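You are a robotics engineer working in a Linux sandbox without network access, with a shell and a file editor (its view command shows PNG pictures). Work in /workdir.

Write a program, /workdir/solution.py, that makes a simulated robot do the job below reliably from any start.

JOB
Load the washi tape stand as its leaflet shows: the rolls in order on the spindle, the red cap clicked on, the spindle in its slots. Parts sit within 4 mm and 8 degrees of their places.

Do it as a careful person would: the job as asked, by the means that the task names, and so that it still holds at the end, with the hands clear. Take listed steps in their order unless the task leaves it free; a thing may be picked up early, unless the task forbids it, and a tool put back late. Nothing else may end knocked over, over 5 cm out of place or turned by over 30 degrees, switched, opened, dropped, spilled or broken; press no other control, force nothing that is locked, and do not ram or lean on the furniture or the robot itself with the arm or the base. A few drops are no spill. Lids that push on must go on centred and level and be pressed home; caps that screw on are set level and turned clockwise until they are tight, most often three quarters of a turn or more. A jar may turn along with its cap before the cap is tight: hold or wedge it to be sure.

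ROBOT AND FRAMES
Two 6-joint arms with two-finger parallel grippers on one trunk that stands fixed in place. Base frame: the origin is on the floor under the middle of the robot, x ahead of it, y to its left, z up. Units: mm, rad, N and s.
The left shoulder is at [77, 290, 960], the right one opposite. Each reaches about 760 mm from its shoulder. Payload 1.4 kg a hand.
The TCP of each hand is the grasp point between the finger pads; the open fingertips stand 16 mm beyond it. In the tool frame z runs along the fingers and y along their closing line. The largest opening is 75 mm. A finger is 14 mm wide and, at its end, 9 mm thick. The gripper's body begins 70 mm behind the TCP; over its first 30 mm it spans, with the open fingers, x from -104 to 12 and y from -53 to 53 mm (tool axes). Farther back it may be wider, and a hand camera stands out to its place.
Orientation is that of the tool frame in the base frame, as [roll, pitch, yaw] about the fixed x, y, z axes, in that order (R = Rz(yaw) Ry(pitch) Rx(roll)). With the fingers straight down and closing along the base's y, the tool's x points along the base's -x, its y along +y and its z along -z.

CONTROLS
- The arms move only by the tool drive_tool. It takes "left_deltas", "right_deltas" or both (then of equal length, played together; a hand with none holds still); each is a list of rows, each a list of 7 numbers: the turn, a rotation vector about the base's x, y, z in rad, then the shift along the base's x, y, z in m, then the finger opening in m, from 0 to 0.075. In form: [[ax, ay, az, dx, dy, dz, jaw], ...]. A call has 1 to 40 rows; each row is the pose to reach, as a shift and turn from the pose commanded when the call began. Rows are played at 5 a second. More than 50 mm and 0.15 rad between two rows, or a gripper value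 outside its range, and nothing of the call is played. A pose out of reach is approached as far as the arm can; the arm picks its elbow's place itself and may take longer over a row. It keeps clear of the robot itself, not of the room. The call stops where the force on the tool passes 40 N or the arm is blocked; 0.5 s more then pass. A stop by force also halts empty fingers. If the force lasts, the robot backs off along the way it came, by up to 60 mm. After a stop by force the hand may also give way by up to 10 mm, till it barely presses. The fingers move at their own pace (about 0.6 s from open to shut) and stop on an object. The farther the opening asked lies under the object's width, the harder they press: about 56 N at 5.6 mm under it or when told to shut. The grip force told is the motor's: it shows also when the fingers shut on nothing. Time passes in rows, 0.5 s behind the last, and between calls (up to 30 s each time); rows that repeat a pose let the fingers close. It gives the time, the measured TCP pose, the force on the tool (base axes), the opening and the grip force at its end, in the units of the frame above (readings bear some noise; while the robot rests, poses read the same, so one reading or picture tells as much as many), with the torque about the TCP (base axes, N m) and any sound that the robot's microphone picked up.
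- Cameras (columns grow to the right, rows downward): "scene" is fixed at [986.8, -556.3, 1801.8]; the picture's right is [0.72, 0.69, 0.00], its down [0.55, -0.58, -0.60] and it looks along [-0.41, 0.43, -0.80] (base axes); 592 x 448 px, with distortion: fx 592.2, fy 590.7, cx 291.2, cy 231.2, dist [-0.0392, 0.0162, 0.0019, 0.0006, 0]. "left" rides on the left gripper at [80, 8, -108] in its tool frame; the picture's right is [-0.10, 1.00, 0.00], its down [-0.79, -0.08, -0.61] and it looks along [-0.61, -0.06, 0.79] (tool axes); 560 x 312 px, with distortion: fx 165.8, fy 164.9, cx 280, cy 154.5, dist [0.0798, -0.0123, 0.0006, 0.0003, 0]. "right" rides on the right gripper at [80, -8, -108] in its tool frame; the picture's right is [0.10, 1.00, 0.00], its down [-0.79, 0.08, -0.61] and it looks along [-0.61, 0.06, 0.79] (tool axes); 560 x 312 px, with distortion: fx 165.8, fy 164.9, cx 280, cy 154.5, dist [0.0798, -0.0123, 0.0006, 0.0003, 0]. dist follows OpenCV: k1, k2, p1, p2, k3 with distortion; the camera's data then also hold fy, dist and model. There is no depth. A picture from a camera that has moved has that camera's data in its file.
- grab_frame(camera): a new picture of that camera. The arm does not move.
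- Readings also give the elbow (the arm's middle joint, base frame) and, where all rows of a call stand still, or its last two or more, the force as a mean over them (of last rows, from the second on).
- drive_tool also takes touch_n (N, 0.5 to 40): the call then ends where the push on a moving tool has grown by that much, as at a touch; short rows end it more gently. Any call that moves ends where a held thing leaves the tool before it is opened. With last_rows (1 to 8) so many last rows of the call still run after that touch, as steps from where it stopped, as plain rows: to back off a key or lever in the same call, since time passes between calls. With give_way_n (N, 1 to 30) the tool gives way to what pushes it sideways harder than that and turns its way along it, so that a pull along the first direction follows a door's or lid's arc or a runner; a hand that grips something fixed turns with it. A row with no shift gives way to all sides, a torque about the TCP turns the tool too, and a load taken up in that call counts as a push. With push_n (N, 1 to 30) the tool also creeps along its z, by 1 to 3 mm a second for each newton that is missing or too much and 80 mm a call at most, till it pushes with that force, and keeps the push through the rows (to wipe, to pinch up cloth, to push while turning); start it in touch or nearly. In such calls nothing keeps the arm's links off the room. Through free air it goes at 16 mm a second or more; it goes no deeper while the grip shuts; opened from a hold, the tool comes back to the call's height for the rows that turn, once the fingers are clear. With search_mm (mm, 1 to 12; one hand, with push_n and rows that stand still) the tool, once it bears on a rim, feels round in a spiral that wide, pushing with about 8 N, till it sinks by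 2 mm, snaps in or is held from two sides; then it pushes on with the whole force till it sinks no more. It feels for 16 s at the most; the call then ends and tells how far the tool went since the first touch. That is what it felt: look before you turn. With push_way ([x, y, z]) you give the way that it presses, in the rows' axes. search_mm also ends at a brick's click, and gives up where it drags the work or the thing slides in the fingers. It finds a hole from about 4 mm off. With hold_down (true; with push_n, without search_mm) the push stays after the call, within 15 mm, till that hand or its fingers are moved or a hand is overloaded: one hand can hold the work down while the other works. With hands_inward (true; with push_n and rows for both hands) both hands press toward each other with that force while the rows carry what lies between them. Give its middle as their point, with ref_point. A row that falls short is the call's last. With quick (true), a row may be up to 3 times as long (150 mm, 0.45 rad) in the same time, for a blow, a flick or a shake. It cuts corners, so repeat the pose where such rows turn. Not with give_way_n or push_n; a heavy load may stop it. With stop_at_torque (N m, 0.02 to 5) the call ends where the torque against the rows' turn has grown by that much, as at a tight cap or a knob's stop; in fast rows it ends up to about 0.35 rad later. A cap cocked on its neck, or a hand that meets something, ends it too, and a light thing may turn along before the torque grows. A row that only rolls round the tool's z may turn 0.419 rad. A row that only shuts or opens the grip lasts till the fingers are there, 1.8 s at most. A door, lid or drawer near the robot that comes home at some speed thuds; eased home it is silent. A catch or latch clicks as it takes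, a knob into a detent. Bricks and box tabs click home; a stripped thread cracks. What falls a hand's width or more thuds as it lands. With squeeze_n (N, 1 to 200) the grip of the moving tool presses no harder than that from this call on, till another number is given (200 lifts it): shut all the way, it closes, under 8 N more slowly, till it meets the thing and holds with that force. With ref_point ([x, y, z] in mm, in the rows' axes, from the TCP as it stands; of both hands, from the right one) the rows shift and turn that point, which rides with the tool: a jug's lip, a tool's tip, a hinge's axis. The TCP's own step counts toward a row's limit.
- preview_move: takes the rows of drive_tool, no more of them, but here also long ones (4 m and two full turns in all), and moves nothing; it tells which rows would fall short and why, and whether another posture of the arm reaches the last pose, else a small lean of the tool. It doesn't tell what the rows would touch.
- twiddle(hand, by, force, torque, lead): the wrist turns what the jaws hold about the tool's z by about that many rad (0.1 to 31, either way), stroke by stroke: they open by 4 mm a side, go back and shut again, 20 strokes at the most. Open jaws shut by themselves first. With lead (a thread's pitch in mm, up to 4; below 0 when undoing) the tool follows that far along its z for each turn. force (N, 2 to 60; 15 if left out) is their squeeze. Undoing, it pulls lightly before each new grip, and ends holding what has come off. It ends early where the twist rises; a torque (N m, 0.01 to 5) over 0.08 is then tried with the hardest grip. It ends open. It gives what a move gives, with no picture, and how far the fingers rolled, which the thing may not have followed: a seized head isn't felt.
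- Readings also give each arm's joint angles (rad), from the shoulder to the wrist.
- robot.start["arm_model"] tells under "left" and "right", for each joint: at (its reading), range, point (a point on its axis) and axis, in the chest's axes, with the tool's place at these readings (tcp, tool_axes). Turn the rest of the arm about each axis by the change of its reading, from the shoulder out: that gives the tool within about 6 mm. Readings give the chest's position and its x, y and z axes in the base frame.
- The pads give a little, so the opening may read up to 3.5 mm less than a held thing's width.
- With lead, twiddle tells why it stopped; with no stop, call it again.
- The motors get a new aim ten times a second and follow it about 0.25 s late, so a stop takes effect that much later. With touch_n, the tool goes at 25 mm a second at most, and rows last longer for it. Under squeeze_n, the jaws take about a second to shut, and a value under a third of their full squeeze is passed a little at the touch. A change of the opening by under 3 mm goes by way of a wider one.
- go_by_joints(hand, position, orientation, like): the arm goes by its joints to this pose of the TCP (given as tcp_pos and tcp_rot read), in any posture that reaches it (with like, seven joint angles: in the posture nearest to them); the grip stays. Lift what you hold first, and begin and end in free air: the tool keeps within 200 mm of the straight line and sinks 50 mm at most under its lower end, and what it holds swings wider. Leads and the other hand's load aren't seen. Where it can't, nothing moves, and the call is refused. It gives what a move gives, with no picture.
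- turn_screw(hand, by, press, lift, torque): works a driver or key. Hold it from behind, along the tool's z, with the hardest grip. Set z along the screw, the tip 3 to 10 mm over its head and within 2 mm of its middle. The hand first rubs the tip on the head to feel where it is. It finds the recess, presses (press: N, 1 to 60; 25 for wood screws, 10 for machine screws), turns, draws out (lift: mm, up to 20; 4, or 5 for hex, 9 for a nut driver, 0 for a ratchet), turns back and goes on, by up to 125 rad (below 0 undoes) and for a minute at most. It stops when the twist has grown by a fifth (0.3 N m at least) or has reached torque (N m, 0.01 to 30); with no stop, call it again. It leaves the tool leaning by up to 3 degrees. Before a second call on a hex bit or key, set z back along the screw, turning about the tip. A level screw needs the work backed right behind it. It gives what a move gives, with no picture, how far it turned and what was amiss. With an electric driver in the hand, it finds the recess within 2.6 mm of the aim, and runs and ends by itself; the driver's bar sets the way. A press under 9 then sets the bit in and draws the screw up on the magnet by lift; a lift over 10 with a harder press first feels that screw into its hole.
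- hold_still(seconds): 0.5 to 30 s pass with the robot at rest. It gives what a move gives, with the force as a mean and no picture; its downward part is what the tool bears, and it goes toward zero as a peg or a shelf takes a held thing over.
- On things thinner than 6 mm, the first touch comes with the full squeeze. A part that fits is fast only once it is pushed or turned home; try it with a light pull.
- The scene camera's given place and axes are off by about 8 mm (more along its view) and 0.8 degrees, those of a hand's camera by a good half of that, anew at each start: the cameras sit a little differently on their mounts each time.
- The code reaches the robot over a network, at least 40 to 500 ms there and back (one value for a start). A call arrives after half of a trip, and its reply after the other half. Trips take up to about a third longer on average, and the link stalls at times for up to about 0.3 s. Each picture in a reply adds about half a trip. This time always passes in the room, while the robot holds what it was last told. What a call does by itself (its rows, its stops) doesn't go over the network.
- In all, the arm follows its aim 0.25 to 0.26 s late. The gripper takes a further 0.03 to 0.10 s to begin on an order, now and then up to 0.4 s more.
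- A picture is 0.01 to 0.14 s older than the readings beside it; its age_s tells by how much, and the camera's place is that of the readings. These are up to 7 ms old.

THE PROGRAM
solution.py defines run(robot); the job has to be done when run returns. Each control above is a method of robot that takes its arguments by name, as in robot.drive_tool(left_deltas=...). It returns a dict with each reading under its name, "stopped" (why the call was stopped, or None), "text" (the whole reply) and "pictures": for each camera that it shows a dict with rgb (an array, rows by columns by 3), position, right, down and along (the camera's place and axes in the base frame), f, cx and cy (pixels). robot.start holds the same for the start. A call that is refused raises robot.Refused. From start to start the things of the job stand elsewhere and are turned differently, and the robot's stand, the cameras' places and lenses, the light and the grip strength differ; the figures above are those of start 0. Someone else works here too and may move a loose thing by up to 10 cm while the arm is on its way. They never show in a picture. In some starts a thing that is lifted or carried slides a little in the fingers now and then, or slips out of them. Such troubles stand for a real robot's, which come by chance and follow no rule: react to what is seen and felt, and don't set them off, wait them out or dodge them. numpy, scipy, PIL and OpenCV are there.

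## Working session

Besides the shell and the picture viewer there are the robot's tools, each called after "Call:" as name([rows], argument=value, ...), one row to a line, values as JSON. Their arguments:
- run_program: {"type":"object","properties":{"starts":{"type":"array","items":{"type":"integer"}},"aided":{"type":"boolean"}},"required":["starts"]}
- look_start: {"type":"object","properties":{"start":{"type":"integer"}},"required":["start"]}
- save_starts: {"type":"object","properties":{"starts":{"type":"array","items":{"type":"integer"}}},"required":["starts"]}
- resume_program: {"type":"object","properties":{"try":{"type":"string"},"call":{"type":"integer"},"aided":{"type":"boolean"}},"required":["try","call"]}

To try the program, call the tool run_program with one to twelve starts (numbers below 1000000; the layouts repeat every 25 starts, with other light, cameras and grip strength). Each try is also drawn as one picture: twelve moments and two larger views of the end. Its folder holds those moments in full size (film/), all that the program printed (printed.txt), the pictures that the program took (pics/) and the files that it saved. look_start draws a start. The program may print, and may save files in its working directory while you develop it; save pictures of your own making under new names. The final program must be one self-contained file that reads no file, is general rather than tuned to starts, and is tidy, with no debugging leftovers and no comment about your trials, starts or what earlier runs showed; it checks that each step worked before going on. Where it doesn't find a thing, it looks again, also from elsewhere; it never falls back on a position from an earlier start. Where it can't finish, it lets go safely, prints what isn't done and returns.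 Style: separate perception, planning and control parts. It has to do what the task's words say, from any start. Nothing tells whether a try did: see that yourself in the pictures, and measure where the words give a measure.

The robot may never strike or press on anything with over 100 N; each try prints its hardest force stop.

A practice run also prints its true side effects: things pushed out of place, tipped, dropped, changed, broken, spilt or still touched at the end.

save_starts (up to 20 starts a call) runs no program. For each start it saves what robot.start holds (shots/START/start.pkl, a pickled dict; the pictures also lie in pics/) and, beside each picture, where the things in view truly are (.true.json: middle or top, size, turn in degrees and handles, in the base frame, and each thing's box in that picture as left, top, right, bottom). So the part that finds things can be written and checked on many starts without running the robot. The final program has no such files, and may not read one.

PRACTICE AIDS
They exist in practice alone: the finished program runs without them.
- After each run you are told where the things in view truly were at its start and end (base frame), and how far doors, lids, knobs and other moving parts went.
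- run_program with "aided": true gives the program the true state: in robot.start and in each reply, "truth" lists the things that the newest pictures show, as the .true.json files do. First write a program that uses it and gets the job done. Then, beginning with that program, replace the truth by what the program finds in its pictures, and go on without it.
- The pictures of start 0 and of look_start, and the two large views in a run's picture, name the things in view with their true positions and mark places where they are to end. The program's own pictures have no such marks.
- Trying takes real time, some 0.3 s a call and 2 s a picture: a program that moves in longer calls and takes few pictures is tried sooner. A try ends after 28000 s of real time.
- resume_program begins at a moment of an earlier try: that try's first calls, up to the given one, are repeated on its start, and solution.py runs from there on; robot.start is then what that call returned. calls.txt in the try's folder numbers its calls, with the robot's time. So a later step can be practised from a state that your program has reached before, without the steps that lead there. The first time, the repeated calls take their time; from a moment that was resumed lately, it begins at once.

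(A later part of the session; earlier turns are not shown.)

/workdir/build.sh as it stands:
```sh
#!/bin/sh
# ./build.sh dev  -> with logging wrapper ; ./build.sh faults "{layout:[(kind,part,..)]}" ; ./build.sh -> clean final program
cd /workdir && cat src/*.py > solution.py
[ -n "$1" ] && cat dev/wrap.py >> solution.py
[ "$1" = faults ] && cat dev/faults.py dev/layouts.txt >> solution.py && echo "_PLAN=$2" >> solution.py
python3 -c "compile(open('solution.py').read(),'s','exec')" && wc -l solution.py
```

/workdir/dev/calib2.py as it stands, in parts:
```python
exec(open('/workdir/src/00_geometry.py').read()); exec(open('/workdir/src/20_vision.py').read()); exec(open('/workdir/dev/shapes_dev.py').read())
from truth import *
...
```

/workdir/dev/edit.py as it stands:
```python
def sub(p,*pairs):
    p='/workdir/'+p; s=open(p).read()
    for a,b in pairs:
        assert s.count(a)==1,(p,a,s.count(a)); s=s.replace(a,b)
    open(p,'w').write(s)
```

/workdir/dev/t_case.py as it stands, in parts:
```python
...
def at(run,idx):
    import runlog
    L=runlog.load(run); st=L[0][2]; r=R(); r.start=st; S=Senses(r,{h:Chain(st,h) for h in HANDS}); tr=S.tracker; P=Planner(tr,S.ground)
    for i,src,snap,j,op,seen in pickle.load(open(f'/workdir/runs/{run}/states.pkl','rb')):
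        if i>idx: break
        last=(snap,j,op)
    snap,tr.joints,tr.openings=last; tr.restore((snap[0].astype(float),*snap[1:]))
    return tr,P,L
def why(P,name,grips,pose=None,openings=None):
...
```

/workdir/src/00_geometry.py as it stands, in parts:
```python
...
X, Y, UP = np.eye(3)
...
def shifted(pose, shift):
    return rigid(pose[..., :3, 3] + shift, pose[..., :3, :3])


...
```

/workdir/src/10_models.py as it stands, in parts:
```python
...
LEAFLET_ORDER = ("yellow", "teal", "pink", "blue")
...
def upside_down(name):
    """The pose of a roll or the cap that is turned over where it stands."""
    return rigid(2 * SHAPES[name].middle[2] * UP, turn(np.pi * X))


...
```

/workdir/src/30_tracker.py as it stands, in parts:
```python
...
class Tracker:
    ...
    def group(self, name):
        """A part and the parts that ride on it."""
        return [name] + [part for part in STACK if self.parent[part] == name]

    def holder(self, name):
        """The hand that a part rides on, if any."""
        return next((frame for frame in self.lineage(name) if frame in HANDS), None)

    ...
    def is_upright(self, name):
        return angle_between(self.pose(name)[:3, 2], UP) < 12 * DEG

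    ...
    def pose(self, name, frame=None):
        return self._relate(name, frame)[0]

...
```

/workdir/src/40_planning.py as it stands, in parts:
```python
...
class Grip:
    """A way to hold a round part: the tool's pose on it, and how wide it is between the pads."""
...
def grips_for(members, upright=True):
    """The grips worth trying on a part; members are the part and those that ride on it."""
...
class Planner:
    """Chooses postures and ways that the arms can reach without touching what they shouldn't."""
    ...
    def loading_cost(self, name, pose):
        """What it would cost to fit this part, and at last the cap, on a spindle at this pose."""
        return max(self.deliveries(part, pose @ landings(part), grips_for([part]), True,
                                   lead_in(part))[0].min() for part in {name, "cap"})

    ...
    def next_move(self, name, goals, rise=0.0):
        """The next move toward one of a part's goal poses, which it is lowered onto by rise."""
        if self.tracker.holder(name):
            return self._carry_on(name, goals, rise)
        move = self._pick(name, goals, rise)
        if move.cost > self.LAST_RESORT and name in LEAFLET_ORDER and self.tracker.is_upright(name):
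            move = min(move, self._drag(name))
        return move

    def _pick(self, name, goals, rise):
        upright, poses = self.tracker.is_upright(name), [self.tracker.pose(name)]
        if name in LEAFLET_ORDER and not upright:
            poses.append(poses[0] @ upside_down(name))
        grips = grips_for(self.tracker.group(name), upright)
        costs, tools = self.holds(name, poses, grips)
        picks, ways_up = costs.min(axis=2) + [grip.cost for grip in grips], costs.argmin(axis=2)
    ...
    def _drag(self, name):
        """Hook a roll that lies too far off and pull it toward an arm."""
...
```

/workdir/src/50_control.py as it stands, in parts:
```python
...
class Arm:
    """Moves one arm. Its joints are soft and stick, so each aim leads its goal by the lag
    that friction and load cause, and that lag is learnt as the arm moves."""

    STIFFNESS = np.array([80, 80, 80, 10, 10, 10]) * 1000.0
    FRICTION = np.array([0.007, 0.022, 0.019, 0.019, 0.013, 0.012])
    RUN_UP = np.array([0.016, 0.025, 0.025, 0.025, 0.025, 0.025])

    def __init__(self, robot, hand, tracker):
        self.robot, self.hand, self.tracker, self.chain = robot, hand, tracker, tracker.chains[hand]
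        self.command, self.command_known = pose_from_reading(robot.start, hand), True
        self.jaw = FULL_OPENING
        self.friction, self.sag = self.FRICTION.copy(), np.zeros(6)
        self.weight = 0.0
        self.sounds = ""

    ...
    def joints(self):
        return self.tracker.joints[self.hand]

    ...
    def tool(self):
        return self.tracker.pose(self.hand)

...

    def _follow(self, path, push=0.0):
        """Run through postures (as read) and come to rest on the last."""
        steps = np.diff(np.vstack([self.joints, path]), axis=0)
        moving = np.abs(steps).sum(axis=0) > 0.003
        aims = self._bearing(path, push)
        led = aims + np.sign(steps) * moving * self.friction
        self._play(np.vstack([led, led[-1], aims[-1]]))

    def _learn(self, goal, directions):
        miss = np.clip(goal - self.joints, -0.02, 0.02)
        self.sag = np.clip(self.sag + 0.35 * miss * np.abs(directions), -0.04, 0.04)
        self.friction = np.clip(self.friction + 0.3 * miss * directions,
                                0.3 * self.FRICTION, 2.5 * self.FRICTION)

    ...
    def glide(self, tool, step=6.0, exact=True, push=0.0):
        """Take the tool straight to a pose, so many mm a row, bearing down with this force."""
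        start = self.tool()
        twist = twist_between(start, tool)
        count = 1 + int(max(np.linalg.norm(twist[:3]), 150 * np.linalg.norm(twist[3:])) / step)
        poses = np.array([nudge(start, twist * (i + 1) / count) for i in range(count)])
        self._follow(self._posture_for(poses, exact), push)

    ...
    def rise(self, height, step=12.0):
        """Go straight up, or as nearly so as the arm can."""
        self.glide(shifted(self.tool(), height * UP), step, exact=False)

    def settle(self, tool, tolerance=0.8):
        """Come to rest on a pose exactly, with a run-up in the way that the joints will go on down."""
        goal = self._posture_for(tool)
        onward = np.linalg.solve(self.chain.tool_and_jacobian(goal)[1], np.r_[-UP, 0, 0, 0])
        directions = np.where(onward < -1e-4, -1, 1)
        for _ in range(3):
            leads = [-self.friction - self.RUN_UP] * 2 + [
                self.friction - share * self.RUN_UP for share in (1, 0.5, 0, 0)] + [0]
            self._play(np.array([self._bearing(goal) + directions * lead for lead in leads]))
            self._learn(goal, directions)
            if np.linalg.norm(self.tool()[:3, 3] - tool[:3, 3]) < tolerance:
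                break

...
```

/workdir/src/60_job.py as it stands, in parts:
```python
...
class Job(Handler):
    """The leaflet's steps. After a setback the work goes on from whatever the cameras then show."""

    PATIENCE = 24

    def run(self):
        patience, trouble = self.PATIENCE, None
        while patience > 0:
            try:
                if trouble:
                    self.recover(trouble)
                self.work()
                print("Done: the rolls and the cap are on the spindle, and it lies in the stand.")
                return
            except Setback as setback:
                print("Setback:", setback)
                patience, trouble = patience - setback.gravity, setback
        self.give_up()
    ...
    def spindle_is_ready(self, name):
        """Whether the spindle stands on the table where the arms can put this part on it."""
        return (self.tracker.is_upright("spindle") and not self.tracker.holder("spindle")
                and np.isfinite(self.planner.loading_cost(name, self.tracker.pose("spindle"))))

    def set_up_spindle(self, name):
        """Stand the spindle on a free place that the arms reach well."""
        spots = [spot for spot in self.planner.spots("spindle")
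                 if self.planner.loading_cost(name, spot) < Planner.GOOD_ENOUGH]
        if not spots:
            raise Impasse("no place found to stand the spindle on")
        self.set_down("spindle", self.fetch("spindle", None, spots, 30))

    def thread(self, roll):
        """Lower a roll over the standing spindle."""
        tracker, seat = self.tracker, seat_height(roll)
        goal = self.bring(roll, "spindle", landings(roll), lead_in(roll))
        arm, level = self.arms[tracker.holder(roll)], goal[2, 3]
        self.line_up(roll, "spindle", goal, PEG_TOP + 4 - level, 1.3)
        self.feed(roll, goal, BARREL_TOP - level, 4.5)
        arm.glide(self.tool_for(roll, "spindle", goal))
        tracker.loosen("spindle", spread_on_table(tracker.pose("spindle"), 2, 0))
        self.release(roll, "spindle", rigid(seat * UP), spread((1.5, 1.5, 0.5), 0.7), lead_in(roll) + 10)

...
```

```bash
cd /workdir && cat dev/wrap.py; ls runs | tail -50 | tr '\n' ' '; grep -n "cap" runs/027_start90/trace.txt | head -30 | cut -c1-220
```

```text
# ---- DEV WRAPPER (not part of the final program)
import pickle as _pk, time as _tm, traceback as _tb
np.set_printoptions(suppress=True, linewidth=200, precision=1)
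_SH={'tape stand':'stand','tape spindle':'spindle','yellow washi tape roll':'yellow','teal washi tape roll':'teal','pink washi tape roll':'pink','blue washi tape roll':'blue','spindle cap':'cap'}
_LOG=[]; _TR=[]; _G={}
def _t(*a): _TR.append(f"[{len(_LOG)-1}] "+' '.join(str(x) for x in a))
def _pack(o):
    o=dict(o); o['pictures']={c:{**p,'rgb':cv2.imencode('.png',np.asarray(p['rgb']))[1]} for c,p in (o.get('pictures') or {}).items()}; return o
class _Robot:
    def __init__(s,r): s.r=r; s.start=r.start; s.Refused=r.Refused; _LOG.append(('start',{},_pack(r.start)))
    def __getattr__(s,n):
        def f(**k):
            o=getattr(s.r,n)(**k); _LOG.append((n,k,_pack(o))); _G['last']=o
            if 'left_force' in o: _G['arm']=o
            odd={a:b for a,b in o.items() if not(a.startswith(('left_','right_','chest','left joints','right joints')) or a in('t','text','pictures','truth','stopped','taken','stops so far') or a.startswith('stopped in'))}
            if odd or o.get('stopped'): _t('   ODD',n,o.get('stopped'),odd)
            return o
        return f
def _wrap(cls,name,before=None,after=None):
    if not hasattr(cls,name): return
    f=getattr(cls,name)
    def g(self,*a,**k):
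        if before: before(self,*a,**k)
        r=f(self,*a,**k)
        if after: after(self,r,*a,**k)
        return r
    setattr(cls,name,g)
def _miss(arm,tool):
    now=arm.tool(); return f"miss {now[:3,3]-tool[:3,3]} {np.degrees(rotvec_of(now[:3,:3]@tool[:3,:3].T))} F {_G['arm'].get(arm.hand+'_force')}"
_ST=[]
def _follow(v,r):
    _ST.append((max(j for j in range(len(_LOG)) if v.source in _LOG[j][2]['pictures']),v.source,v.tracker.snapshot(),dict(v.tracker.joints),dict(v.tracker.openings),set(v.seen)))
    tr=v.tracker; s=' '.join(f"{n[:2]}{m.quality*100:.0f}"+('' if n in v.seen else f'!{m.in_view:.1f}') for n,m in v.matches.items() if m.in_view>.05)
    if not s: return
    T={_SH[t['name']]:t for t in _G.get('last',{}).get('truth',[]) or [] if t['name'] in _SH}
    held=[n for n in tr.parts() if tr.parent[n] in HANDS]
    for n in held:
        b='stand' if n=='spindle' else 'spindle'
        if b not in tr.parts(): continue
        mid=lambda k: carry(tr.pose(k),[0,0,SHAPES[k].middle[2]])
        s+=f" | {n}-{b} {mid(n)-mid(b)} tilt {np.degrees(angle_between(tr.pose(n)[:3,2],UP)):.0f} grip {Grip(tr.pose(tr.holder(n),n),0).tilt:.0f} {tr.pose(n,tr.holder(n))[:3,3].round()}"
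        if n in T and b in T: s+=f" TRUE {np.array(T[n]['centre'])-T[b]['centre']} tilt {T[n].get('tilt')}/{T[b].get('tilt')}"
    _t('  look',v.camera[:5],s)
def _state(se,r,*a):
    tr=se.tracker; _t('SURVEY',' '.join(f"{n[:2]}{tuple(int(x) for x in carry(tr.pose(n),SHAPES[n].middle))}"+('' if tr.is_upright(n) else f'/{np.degrees(angle_between(tr.pose(n)[:3,2],UP)):.0f}') for n in tr.parts() if tr.parent[n] is None),'lost',tr.lost or '')
_wrap(View,'follow_all',after=_follow)
_wrap(View,'_retry',after=lambda v,r,f,*a,**k:_t('  retry',f,sorted(v.seen)))
_wrap(Senses,'survey',after=_state)
_wrap(Senses,'_find',after=lambda se,r,n,v:len(_LOG)>1 and _t('  find',n,r,se.tracker.pose(n)[:3,3].round(),'tilt',round(angle_between(se.tracker.pose(n)[:3,2],UP)/DEG)))
_wrap(Arm,'settle',after=lambda a,r,tool,*x,**k:_t('  settle',_miss(a,tool)))
_wrap(Arm,'glide',after=lambda a,r,tool,*x,**k:_t('  glide',_miss(a,tool)))
_wrap(Arm,'press',after=lambda a,r,tool,f,*x,**k:_t('  press',f,_miss(a,tool),a.sounds))
_wrap(Arm,'travel',after=lambda a,r,c:_t('  travel',a.hand,len(c),a.tool()[:3,3].round(),_miss(a,a.chain.tool(c[-1]))))
_wrap(Arm,'set_jaw',after=lambda a,r,o:_t('  jaw',round(o),a.opening))
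_wrap(Planner,'next_move',after=lambda p,m,n,*a,**k:_t('PLAN',n,m.action,f'{m.cost:.1f}',m.hand,m.grip and round(m.grip.tilt),p.tracker.pose(n)[:3,3].round(),'' if m.part is None else m.part[:3,3].round(),'' if m.pull is None else (m.pull.round(),Grip(m.grip.tool,0).tool[2,:3].round(2))))
_wrap(Setback,'__init__',after=lambda s,r,*a:_t('SETBACK',*a))
_real_run=run
def run(robot):
    t0=_tm.time(); c0=_tm.process_time()
    try: _real_run(_Robot(robot))
    except Exception as e:
        _t(_tb.format_exc()); print('EXC',repr(e),_tb.format_exc()[-300:])
    finally:
        print('calls',len(_LOG),'pics',sum(n=='grab_frame' for n,_,_ in _LOG),'real %.0f cpu %.0f'%(_tm.time()-t0,_tm.process_time()-c0),'t',max(o.get('t',0) for _,_,o in _LOG))
        open('trace.txt','w').write('\n'.join(_TR)+'\n'); _pk.dump(_LOG,open('log.pkl','wb')); _pk.dump([(a,b,(c[0].astype('f4'),*c[1:]),*d) for a,b,c,*d in _ST],open('states.pkl','wb'))

023_start3 023_start4 023_start5 023_start6 023_start7 023_start8 024_start0 024_start1 024_start10 024_start11 024_start12 024_start13 024_start14 024_start2 024_start3 024_start5 024_start7 024_start8 025_start15 025_start17 025_start18 025_start19 025_start21 025_start22 025_start27 025_start29 026_start75 026_start76 026_start77 026_start78 026_start79 026_start80 026_start81 026_start82 026_start83 026_start84 026_start85 026_start86 027_start80 027_start87 027_start88 027_start89 027_start90 027_start91 027_start92 027_start93 027_start94 027_start95 027_start96 027_start97 198:[207] PLAN cap pick 1.5 left 28 [516. 182. 730.] [516. 182. 730.] 
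207:[217]   look left  st70 sp71!0.1 ca94 ye83 te85 pi0!0.1 | cap-spindle [-88.3  90.9 -22.9] tilt 1 grip 29 [ 7. -1. 25.] TRUE [-91.  88. -21.] tilt 1/0
208:[217] PLAN cap deliver 1.4 left 29 [514. 183. 752.] [603.  93. 824.] 
210:[220]   look left  sp40 ca78 ye54 te68 pi75 bl90 | cap-spindle [ 4.7  2.7 91.4] tilt 1 grip 30 [ 7. -1. 25.] TRUE [ 3.  3. 92.] tilt 3/0
211:[220]   look scene st94 sp50 ca91 ye69 te78 pi69 bl92 | cap-spindle [ 4.1  2.7 91.9] tilt 1 grip 30 [ 8. -1. 25.] TRUE [ 3.  3. 92.] tilt 3/0
213:[223]   look left  sp7!0.2 ca71 ye60 te75 pi74 bl83 | cap-spindle [-0.5 -1.3 67.6] tilt 2 grip 29 [ 8. -1. 25.] TRUE [-1. -2. 67.] tilt 2/0
215:[227]   look left  sp9!0.1 ca74 ye88 te80 pi87 bl81 | cap-spindle [-0.6 -0.2 64.7] tilt 2 grip 29 [ 8. -1. 25.] TRUE [-1.  0. 64.] tilt 2/0
217:[229]   look left  sp14!0.2 ca73 ye73 te64 pi80 bl79 | cap-spindle [ 5.  -1.4 65.5] tilt 2 grip 29 [ 8. -1. 24.] TRUE [ 4. -1. 66.] tilt 3/0
218:[229] SETBACK the cap did not go over the spindle
220:[234]   look scene st94 sp53 ca88 ye67 te80 pi63 bl88 | cap-spindle [ 1.5 -0.7 73.5] tilt 1 grip 29 [ 9. -1. 24.] TRUE [ 1.  0. 73.] tilt 2/0
221:[234]   look left  sp18!0.2 ca82 ye88 te71 pi84 bl84 | cap-spindle [ 1.2  0.3 72.8] tilt 1 grip 29 [ 8. -1. 24.] TRUE [ 1.  0. 73.] tilt 2/0
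222:[234]   look right st85 sp4!0.2 ca69 ye35!0.6 te64 pi36 bl64 | cap-spindle [ 1.3  0.3 72.7] tilt 1 grip 29 [ 8. -1. 24.] TRUE [ 1.  0. 73.] tilt 2/0
224:[234] PLAN cap deliver 1.7 left 28 [605.  92. 847.] [603.  92. 824.] 
226:[237]   look left  st93 sp38 ca89 ye47 te72 pi67 bl85 | cap-spindle [-1.8 -0.4 72.1] tilt 3 grip 30 [ 8. -0. 25.] TRUE [-3. -1. 73.] tilt 1/0
227:[237]   look scene st94 sp53 ca87 ye68 te81 pi63 bl88 | cap-spindle [-2.5  0.2 72.7] tilt 3 grip 30 [ 9. -0. 24.] TRUE [-3. -1. 73.] tilt 1/0
229:[241]   look left  st92 sp0!0.1 ca90 ye86 te77 pi84 bl80 | cap-spindle [-1.2  2.3 58.7] tilt 1 grip 29 [ 9. -0. 24.] TRUE [-1.  1. 57.] tilt 3/0
231:[245]   look left  st93 sp8!0.1 ca90 ye89 te84 pi88 bl82 | cap-spindle [-2.5  1.7 64.5] tilt 0 grip 29 [ 8. -0. 24.] TRUE [-2.  0. 64.] tilt 3/0
233:[248]   look left  st93 sp5!0.2 ca90 ye87 te84 pi87 bl82 | cap-spindle [-0.4 -0.2 65.7] tilt 1 grip 29 [ 8. -0. 25.] TRUE [-1. -1. 66.] tilt 3/0
236:[251]   look left  st93 sp0!0.2 ca91 ye49 te73 pi67 bl81 | cap-spindle [ 5.6 -2.4 63.8] tilt 2 grip 29 [ 8. -0. 25.] TRUE [ 6. -3. 63.] tilt 4/0
237:[251] SETBACK the cap did not go over the spindle
239:[256]   look scene st94 sp46!0.1 ca2!0.8 ye70 te78 pi65 bl94 | cap-spindle [-4.8  1.  58.7] tilt 2 grip 29 [ 8. -0. 25.] TRUE [-3.  0. 70.] tilt 3/0
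240:[256]   look left  st57 sp15!0.2 ca87 ye64 te42 pi80 bl68!0.9 | cap-spindle [-0.9 -1.2 67.3] tilt 0 grip 29 [ 8. -0. 25.] TRUE [-3.  0. 70.] tilt 3/0
241:[256]   look right st84 sp3!0.2 ca78 ye34!0.6 te61 pi38 bl63 | cap-spindle [-0.9 -1.2 67.3] tilt 0 grip 29 [ 8. -0. 25.] TRUE [-3.  0. 70.] tilt 3/0
243:[256] PLAN cap set down 8.5 left 21 [612.  92. 855.] [510. 197. 734.] 
245:[258]   retry cap ['cap', 'stand', 'yellow']
246:[258]   look left  st81 ca93 ye67 te39!0.1 | cap-spindle [-102.4   95.4  -24.3] tilt 6 grip 26 [ 6. -1. 27.] TRUE [-106.   92.  -23.] tilt 7/0
251:[262] PLAN cap pick 4.6 left 28 [508. 197. 730.] [508. 197. 730.] 
260:[273]   look left  st65 sp58!0.1 ca89 ye78 te83 pi79 bl7!0.1 | cap-spindle [-94.3 102.4 -15.9] tilt 0 grip 29 [10. -1. 25.] TRUE [-97. 100. -15.] tilt 0/0
261:[273] PLAN cap deliver 4.5 left 29 [509. 195. 759.] [603.  92. 825.] 
263:[276]   look left  st92 sp40 ca92 ye40 te67 pi55 bl87 | cap-spindle [ 8.  -0.2 98.4] tilt 3 grip 30 [10. -0. 26.] TRUE [ 5.  1. 96.] tilt 3/0
```

```bash
cd /workdir && for d in runs/019_* runs/02[1-7]_*; do f=$d/trace.txt; [ -f $f ] || continue; t=$(grep "PLAN cap deliver" $f | head -1 | awk '{print $7}'); n=$(grep -c "PLAN cap deliver" $f); p=$(grep "  press" $f | awk '{printf "%s ", $3}'); [ -n "$t" ] && [ "$t" -ge 27 ] && echo "$d tilt $t delivers $n press $p"; done
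```

```text
runs/019_start14 tilt 28 delivers 2 press 8 12 16 0 
runs/019_start4 tilt 36 delivers 2 press 8 12 16 0 
runs/021_start65 tilt 29 delivers 2 press 8 12 0 
runs/022_start49 tilt 35 delivers 1 press 8 12 16 0 
runs/023_start4 tilt 35 delivers 1 press 8 12 16 0 
runs/024_start14 tilt 27 delivers 1 press 8 12 0 
runs/025_start15 tilt 29 delivers 1 press 8 12 0 
runs/025_start19 tilt 28 delivers 1 press 8 12 0 
runs/026_start79 tilt 35 delivers 1 press 8 12 16 0 
runs/027_start89 tilt 27 delivers 1 press 8 12 16 0 
runs/027_start90 tilt 29 delivers 5 press 8 12 16 0 
```

```bash
cd /workdir && cat dev/t_learn.py | head -70
```

```text
import pickle,numpy as np,itertools,collections
np.set_printoptions(precision=2,suppress=True,linewidth=200)
R=pickle.load(open('/tmp/lag.pkl','rb'))
S=collections.defaultdict(list)
for r in R:
    A=r['A']
    if r['bad'] or len(A)<4 or r['kind'] in('press','jaw','?'): continue
    k=r['kind']
    if k=='glide': k='up' if r['dz']>0 else 'down'
    if k=='down' and (r['dz']>-12 or ('deliver' in r['phase'] and r['dz']>-14)): continue
    lead=A[-2]-A[-1]; d=np.sign(lead)*(abs(lead)>.002)
    if k!='settle':
        steps=np.diff(A[:-2],axis=0)[-3:]
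        ok=(steps*d>0).all(axis=0)&((r['q1']-r['q0'])*d>0.012 if k!='travel' else abs(A[-3]-A[max(0,len(A)-10)])>0.03)
        d=d*ok
    if not d.any(): continue
    J=np.cross(r['axes'],r['tool'][:3,3]-r['pts']).T
    lever=J[2]; w=(r['gf']>10 and r['w']>8)*(1.2 if 'spindle' in r['phase'] else .2)
    lag=(A[-2]-r['q1']-lever*w/np.array([8e4,8e4,8e4,1e4,1e4,1e4]))*1000
    p=r['pts']; ax=r['axes']
    grav=lambda j,pts: sum(m*np.cross(x-p[j],[0,0,-1.])@ax[j] for m,x in pts)
    t=r['tool']; hand=t[:3,3]+t[:3,:3]@[-44,0,-110]
    g=np.array([0,grav(1,[(1,p[2]),(1.2,p[3]),(1,hand)])/1200,grav(2,[(1.2,p[3]),(1,hand)])/600,grav(3,[(1,hand)])/100,grav(4,[(1,hand)])/100,0])
    S[r['run']+r['h']].append(dict(k=k,d=d,lag=lag,J=J,q=r['q1'],g=g,ax=ax))
ALL=[s for v in S.values() for s in v]
def evaluate(make):
    E=collections.defaultdict(list)
    for v in S.values():
        m=make()
        for s in v:
            e=(m.predict(s)-s['lag'])*abs(s['d']); c=s['J']@e/1000
            if s['q'][2]>.8: E[s['k']].append((np.hypot(*c[:2]),abs(c[2])))
            m.update(s)
    return ' '.join(f"{k}: lat {np.median(np.array(E[k])[:,0]):.2f}/{np.percentile(np.array(E[k])[:,0],90):.2f} z {np.median(np.array(E[k])[:,1]):.1f}/{np.percentile(np.array(E[k])[:,1],90):.1f}" for k in('settle','down','up'))
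class Now:
    F=np.array([7,22,19,19,13,12.]); S0=np.zeros(6)
    def __init__(s,a=.35,b=.3,kinds=('settle','down'),gain=0): s.f=s.F.copy(); s.s=s.S0.copy(); s.a,s.b,s.kinds,s.gain=a,b,kinds,gain
    def scale(s,x): return 1+s.gain*np.array([0,1,0,0,0,0])*(1.6-x['q'][2])
    def predict(s,x): return s.s+x['d']*s.f*s.scale(x)
    def update(s,x):
        if x['k'] not in s.kinds: return
        e=np.clip(x['lag']-s.predict(x),-20,20); s.s+=s.a*e*abs(x['d']); s.f=np.clip(s.f+s.b*e*x['d'],.3*s.F,2.5*s.F)
class New(Now):
    F=np.array([8,25,16,21,15,14.]); S0=np.array([0,-3,-4,0,0,0.])
if __name__=='__main__':
  print('now',evaluate(Now))
  for a,b,kinds,gain in [(0,0,(),0),(0,0,(),.27),(.35,.3,('settle','down'),.27),(.2,.15,('settle','down'),.27),(.1,.1,('settle','down'),.27),(.2,.15,('settle','down','up'),.27),(.2,.15,('settle','down','up','travel'),.27),(.3,.1,('settle','down','up','travel'),.27),(.12,.08,('settle','down','up','travel'),.27)]:
    print(a,b,len(kinds),gain,evaluate(lambda:New(a,b,kinds,gain)))
  for j in range(6):
    X=np.array([[1,s['d'][j],s['g'][j],s['d'][j]*abs(s['g'][j]),s['d'][j]*(s['k']=='settle')] for s in ALL if s['d'][j] and s['q'][2]>.9]); y=np.array([s['lag'][j] for s in ALL if s['d'][j] and s['q'][2]>.9])
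    c=np.linalg.lstsq(X,y,rcond=None)[0]; print(j,c,'res',(y-X@c).std().round(1),'g',np.percentile(X[:,2],[5,50,95]))
```

```bash
cd /workdir && cat > /tmp/e2.py <<'EOF'
import sys; sys.path.insert(0,'/workdir/dev')
from edit import sub
sub('src/50_control.py',
('''    FRICTION = np.array([0.007, 0.022, 0.019, 0.019, 0.013, 0.012])
''','''    FRICTION = np.array([0.008, 0.025, 0.016, 0.021, 0.015, 0.014])
    SAG = np.array([0.0, -0.003, -0.004, 0.0, 0.0, 0.0])
'''),
('''self.FRICTION.copy(), np.zeros(6)''','''self.FRICTION, self.SAG'''),
('''    def _follow(self, path, push=0.0):
''','''    def _friction_at(self, joints):
        """The lag that friction causes. The shoulder's grows as the arm reaches out."""
        return self.friction * (1 + 0.27 * (1.6 - joints[..., 2:3]) * (0, 1, 0, 0, 0, 0))

    def _follow(self, path, push=0.0):
'''),
('''np.sign(steps) * moving * self.friction
''','''np.sign(steps) * moving * self._friction_at(path)
'''),
('''self.sag + 0.35 * miss''','''self.sag + 0.2 * miss'''),
('''self.friction + 0.3 * miss''','''self.friction + 0.15 * miss'''),
('''        self.glide(shifted(self.tool(), height * UP), step, exact=False)
''','''        aim = shifted(self.tool(), height * UP)
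        level = aim[2, 3]
        for _ in range(3):
            self.glide(aim, step, exact=False)
            missing = level - self.tool()[2, 3]
            if missing < 4:
                break
            aim = shifted(aim, missing * UP)
'''),
('''            leads = [-self.friction - self.RUN_UP] * 2 + [
                self.friction - share * self.RUN_UP for share in (1, 0.5, 0, 0)] + [0]
''','''            friction = self._friction_at(goal)
            leads = [-friction - self.RUN_UP] * 2 + [
                friction - share * self.RUN_UP for share in (1, 0.5, 0, 0)] + [0]
'''))
EOF
python3 /tmp/e2.py; cat dev/t_case.py; sed -n 1,200p runs/027_start97/trace.txt | grep -n "SURVEY\|SETBACK\|PLAN" | cut -c1-200 | tail -20
```

```text
from t_plan import *
def at(run,idx):
    import runlog
    L=runlog.load(run); st=L[0][2]; r=R(); r.start=st; S=Senses(r,{h:Chain(st,h) for h in HANDS}); tr=S.tracker; P=Planner(tr,S.ground)
    for i,src,snap,j,op,seen in pickle.load(open(f'/workdir/runs/{run}/states.pkl','rb')):
        if i>idx: break
        last=(snap,j,op)
    snap,tr.joints,tr.openings=last; tr.restore((snap[0].astype(float),*snap[1:]))
    return tr,P,L
def why(P,name,grips,pose=None,openings=None):
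  tr=P.tracker; pose=tr.pose(name) if pose is None else pose
  for h in HANDS:
    for k,gr in enumerate(grips):
        tools=pose@SPINS@gr.tool; q,c=P.reach(h,tools); ok=np.isfinite(c)
        q2,c2=P.reach(h,shifted(tools,35*UP),q); ok&=np.isfinite(c2)&(carry(tools,np.vstack([PALM,[(80,0,-108)]]))[...,2].min(axis=-1)>TABLE_Z)
        if not ok.any(): continue
        o=P.obstacles(tr.group(name))
        f,bd,i=P.clearances(h,q[ok],openings or [gr.opening],o,o+P.members_at(name,pose))
        print(h,k,round(gr.tilt),'spins',np.flatnonzero(ok),'c',c[ok].round(1),'fing',f.round(),'body',bd.round(),'intr',i.round(),'room',P.room_from_robot(h,q[ok]).round())
73:[74] SETBACK the pink did not go over the spindle
78:[79] SURVEY st(532, 66, 760) sp(528, -97, 783) ca(277, 116, 739) bl(330, 202, 739) lost 
79:[79] PLAN pink deliver 3.8 left 34 [ 539. -105.  844.] [529. -97. 789.] 
90:[93] SETBACK the pink did not go over the spindle
95:[98] SURVEY st(532, 66, 760) sp(529, -98, 783) ca(277, 116, 739) bl(331, 202, 739) lost 
96:[98] PLAN pink set down 2.9 left 34 [530. -98. 836.] [403.  99. 730.] 
103:[104] PLAN pink pick 0.9 right 20 [403.  98. 730.] [403.  98. 730.] 
115:[114] PLAN pink deliver 1.0 right 20 [404.  95. 751.] [529. -98. 789.] 
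121:[117] SETBACK the spindle moved
125:[121] SURVEY st(533, 66, 760) sp(489, -16, 754)/90 ca(278, 117, 739) bl(332, 201, 739) lost 
132:[127] PLAN spindle pick inf left -60 [508. -67. 755.] [508. -67. 755.] 
133:[127] SETBACK no way found to take the spindle to its place
138:[132] SURVEY st(532, 65, 760) sp(488, -17, 755)/90 ca(278, 116, 738) pi(402, 100, 737) bl(331, 200, 739) lost 
144:[137] SURVEY st(532, 65, 760) sp(489, -17, 755)/90 ca(278, 116, 738) pi(402, 100, 737) bl(331, 200, 739) lost 
145:[137] PLAN spindle pick inf left -60 [508. -67. 755.] [508. -67. 755.] 
146:[137] SETBACK no way found to take the spindle to its place
150:[141] SURVEY st(532, 65, 760) sp(489, -17, 754)/90 ca(278, 117, 738) pi(402, 100, 737) bl(331, 201, 739) lost 
155:[145] SURVEY st(532, 65, 760) sp(489, -17, 754)/90 ca(278, 117, 738) pi(402, 99, 737) bl(331, 201, 739) lost 
156:[145] PLAN spindle pick inf left -60 [509. -67. 755.] [509. -67. 755.] 
157:[145] SETBACK no way found to take the spindle to its place
```

```bash
cd /workdir && cat > /tmp/e3.py <<'EOF'
import sys; sys.path.insert(0,'/workdir/dev')
from edit import sub
sub('src/40_planning.py',
('''        move = self._pick(name, goals, rise)
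        if move.cost > self.LAST_RESORT and name in LEAFLET_ORDER and self.tracker.is_upright(name):
            move = min(move, self._drag(name))
        return move

    def _pick(self, name, goals, rise):
        upright, poses = self.tracker.is_upright(name), [self.tracker.pose(name)]
        if name in LEAFLET_ORDER and not upright:
            poses.append(poses[0] @ upside_down(name))
        grips = grips_for(self.tracker.group(name), upright)
''','''        upright = self.tracker.is_upright(name)
        grips = grips_for(self.tracker.group(name), upright)
        move = self._pick(name, grips, goals, rise)
        if move.cost > self.LAST_RESORT and name in LEAFLET_ORDER and upright:
            move = min(move, self._drag(name))
        if not np.isfinite(move.cost):
            for width in {grip.width for grip in grips}:
                narrow = [Grip(grip.tool, width, grip.cost, width + 11)
                          for grip in grips if grip.width == width]
                move = min(move, self._pick(name, narrow, goals, rise))
        return move

    def _pick(self, name, grips, goals, rise):
        poses = [self.tracker.pose(name)]
        if name in LEAFLET_ORDER and not self.tracker.is_upright(name):
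            poses.append(poses[0] @ upside_down(name))
'''))
EOF
python3 /tmp/e3.py; cd dev; cat > /tmp/c1.py <<'EOF'
import sys; sys.path.insert(0,'/workdir/dev')
from t_case import *
tr,P,L=at('027_start97',140)
spots=[s for s in P.spots('spindle') if P.loading_cost('pink',s)<4]
print(len(spots), tr.group('spindle'))
t0=time.time(); m=P.next_move('spindle',np.array(spots),30); print(m.action,m.cost,m.hand,m.grip and (m.grip.tilt,m.grip.opening),time.time()-t0)
why(P,'spindle',grips_for(tr.group('spindle'),False),openings=[28,39])
EOF
OMP_NUM_THREADS=1 python3 /tmp/c1.py; cat t_drop.py
```

```text
6 ['spindle', 'yellow', 'teal']
pick 3.7849622154450064 left (np.float64(-59.99999999999999), 39.0) 2.8485820293426514
from t_plan import *
# random drops: is there a plan?
def case(seed):
    rng=np.random.default_rng(seed)
    s=int(rng.integers(25)); k=int(rng.integers(6)); name=(*STACK,'spindle')[k]
    tr,g=senses(s); P=Planner(tr,g)
    for n in STACK[:k]: tr.put(n,'spindle',rigid(seat_height(n)*UP),spread(1,1))
    p0=tr.pose(name)[:3,3]; p1=tr.pose('stand' if name=='spindle' else 'spindle')[:3,3]
    rests=RESTS[name]; ri=int(rng.integers(len(rests))) if name!='spindle' else 1
    for _ in range(200):
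        p=p0+(p1-p0)*rng.uniform(0,1)+np.r_[rng.normal(0,45,2),0]
        pose=on_table(*p[:2],rng.uniform(0,2*np.pi))@rests[ri][0]
        pts=np.vstack([carry(at,P.part_skins[m]) for m,(sh,at) in zip(tr.group(name),P.members_at(name,pose))])
        gap=P.gaps(pts,P.obstacles(tr.group(name)))
        if gap>1 and p[0]>290 and g.intrusion(pts).max()==0: break
    else: return None
    tr.put(name,None,pose,spread(1,1))
    return s,name,ri,gap,tr,P
def goals(tr,name): return (tr.pose('stand')@np.array(SLOT_POSES),53) if name=='spindle' else (tr.pose('spindle')@landings(name),lead_in(name))
if __name__=='__main__':
  for seed in range(int(sys.argv[1]),int(sys.argv[2])):
    c=case(seed)
    if c is None: continue
    s,name,ri,gap,tr,P=c; p=tr.pose(name)[:2,3]; t0=time.time()
    o,ok=bring(P,name,*goals(tr,name))
    print('OK ' if ok else 'BAD',seed,'L',s,name,'rest',ri,p.round(),'gap %.0f'%gap,o,'%.0fs'%(time.time()-t0),flush=True)Traceback (most recent call last):
  File "/tmp/c1.py", line 7, in <module>
    why(P,'spindle',grips_for(tr.group('spindle'),False),openings=[28,39])
    ~~~^^^^^^^^^^^^^^^^^^^^^^^^^^^^^^^^^^^^^^^^^^^^^^^^^^^^^^^^^^^^^^^^^^^
  File "/workdir/dev/t_case.py", line 14, in why
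    tools=pose@SPINS@gr.tool; q,c=P.reach(h,tools); ok=np.isfinite(c)
                                  ~~~~~~~^^^^^^^^^
TypeError: Planner.reach() missing 1 required positional argument: 'care'
```

```bash
cd /workdir && sed -i 's/P.reach(h,tools)/P.reach(h,tools,0)/; s/P.reach(h,shifted(tools,35\*UP),q)/P.reach(h,shifted(tools,35*UP),0,q)/' dev/t_case.py && cat > /tmp/e4.py <<'EOF'
import sys; sys.path.insert(0,'/workdir/dev')
from edit import sub
sub('src/60_job.py',
('''    PATIENCE = 24

''','''    PATIENCE = 24

    def __init__(self, robot):
        super().__init__(robot)
        self.spindle_touched = False

'''),
('''        """Whether the spindle stands on the table where the arms can put this part on it."""
        return (self.tracker.is_upright("spindle") and not self.tracker.holder("spindle")
                and np.isfinite(self.planner.loading_cost(name, self.tracker.pose("spindle"))))
''','''        """Whether the spindle stands on the table where the arms can put this part on it.
        Before the loading begins, an awkward place doesn't count."""
        limit = np.inf if self.spindle_touched else Planner.GOOD_ENOUGH
        return (self.tracker.is_upright("spindle") and not self.tracker.holder("spindle")
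                and self.planner.loading_cost(name, self.tracker.pose("spindle")) < limit)
'''),
('''        spots = [spot for spot in self.planner.spots("spindle")
                 if self.planner.loading_cost(name, spot) < Planner.GOOD_ENOUGH]
''','''        self.spindle_touched = True
        spots = [spot for spot in self.planner.spots("spindle")
                 if self.planner.loading_cost(name, spot) < Planner.GOOD_ENOUGH / 2]
'''),
('''        arm, level = self.arms[tracker.holder(roll)], goal[2, 3]
''','''        arm, level = self.arms[tracker.holder(roll)], goal[2, 3]
        self.spindle_touched = True
'''))
EOF
python3 /tmp/e4.py; ./build.sh dev
```

```text
2415 solution.py
```

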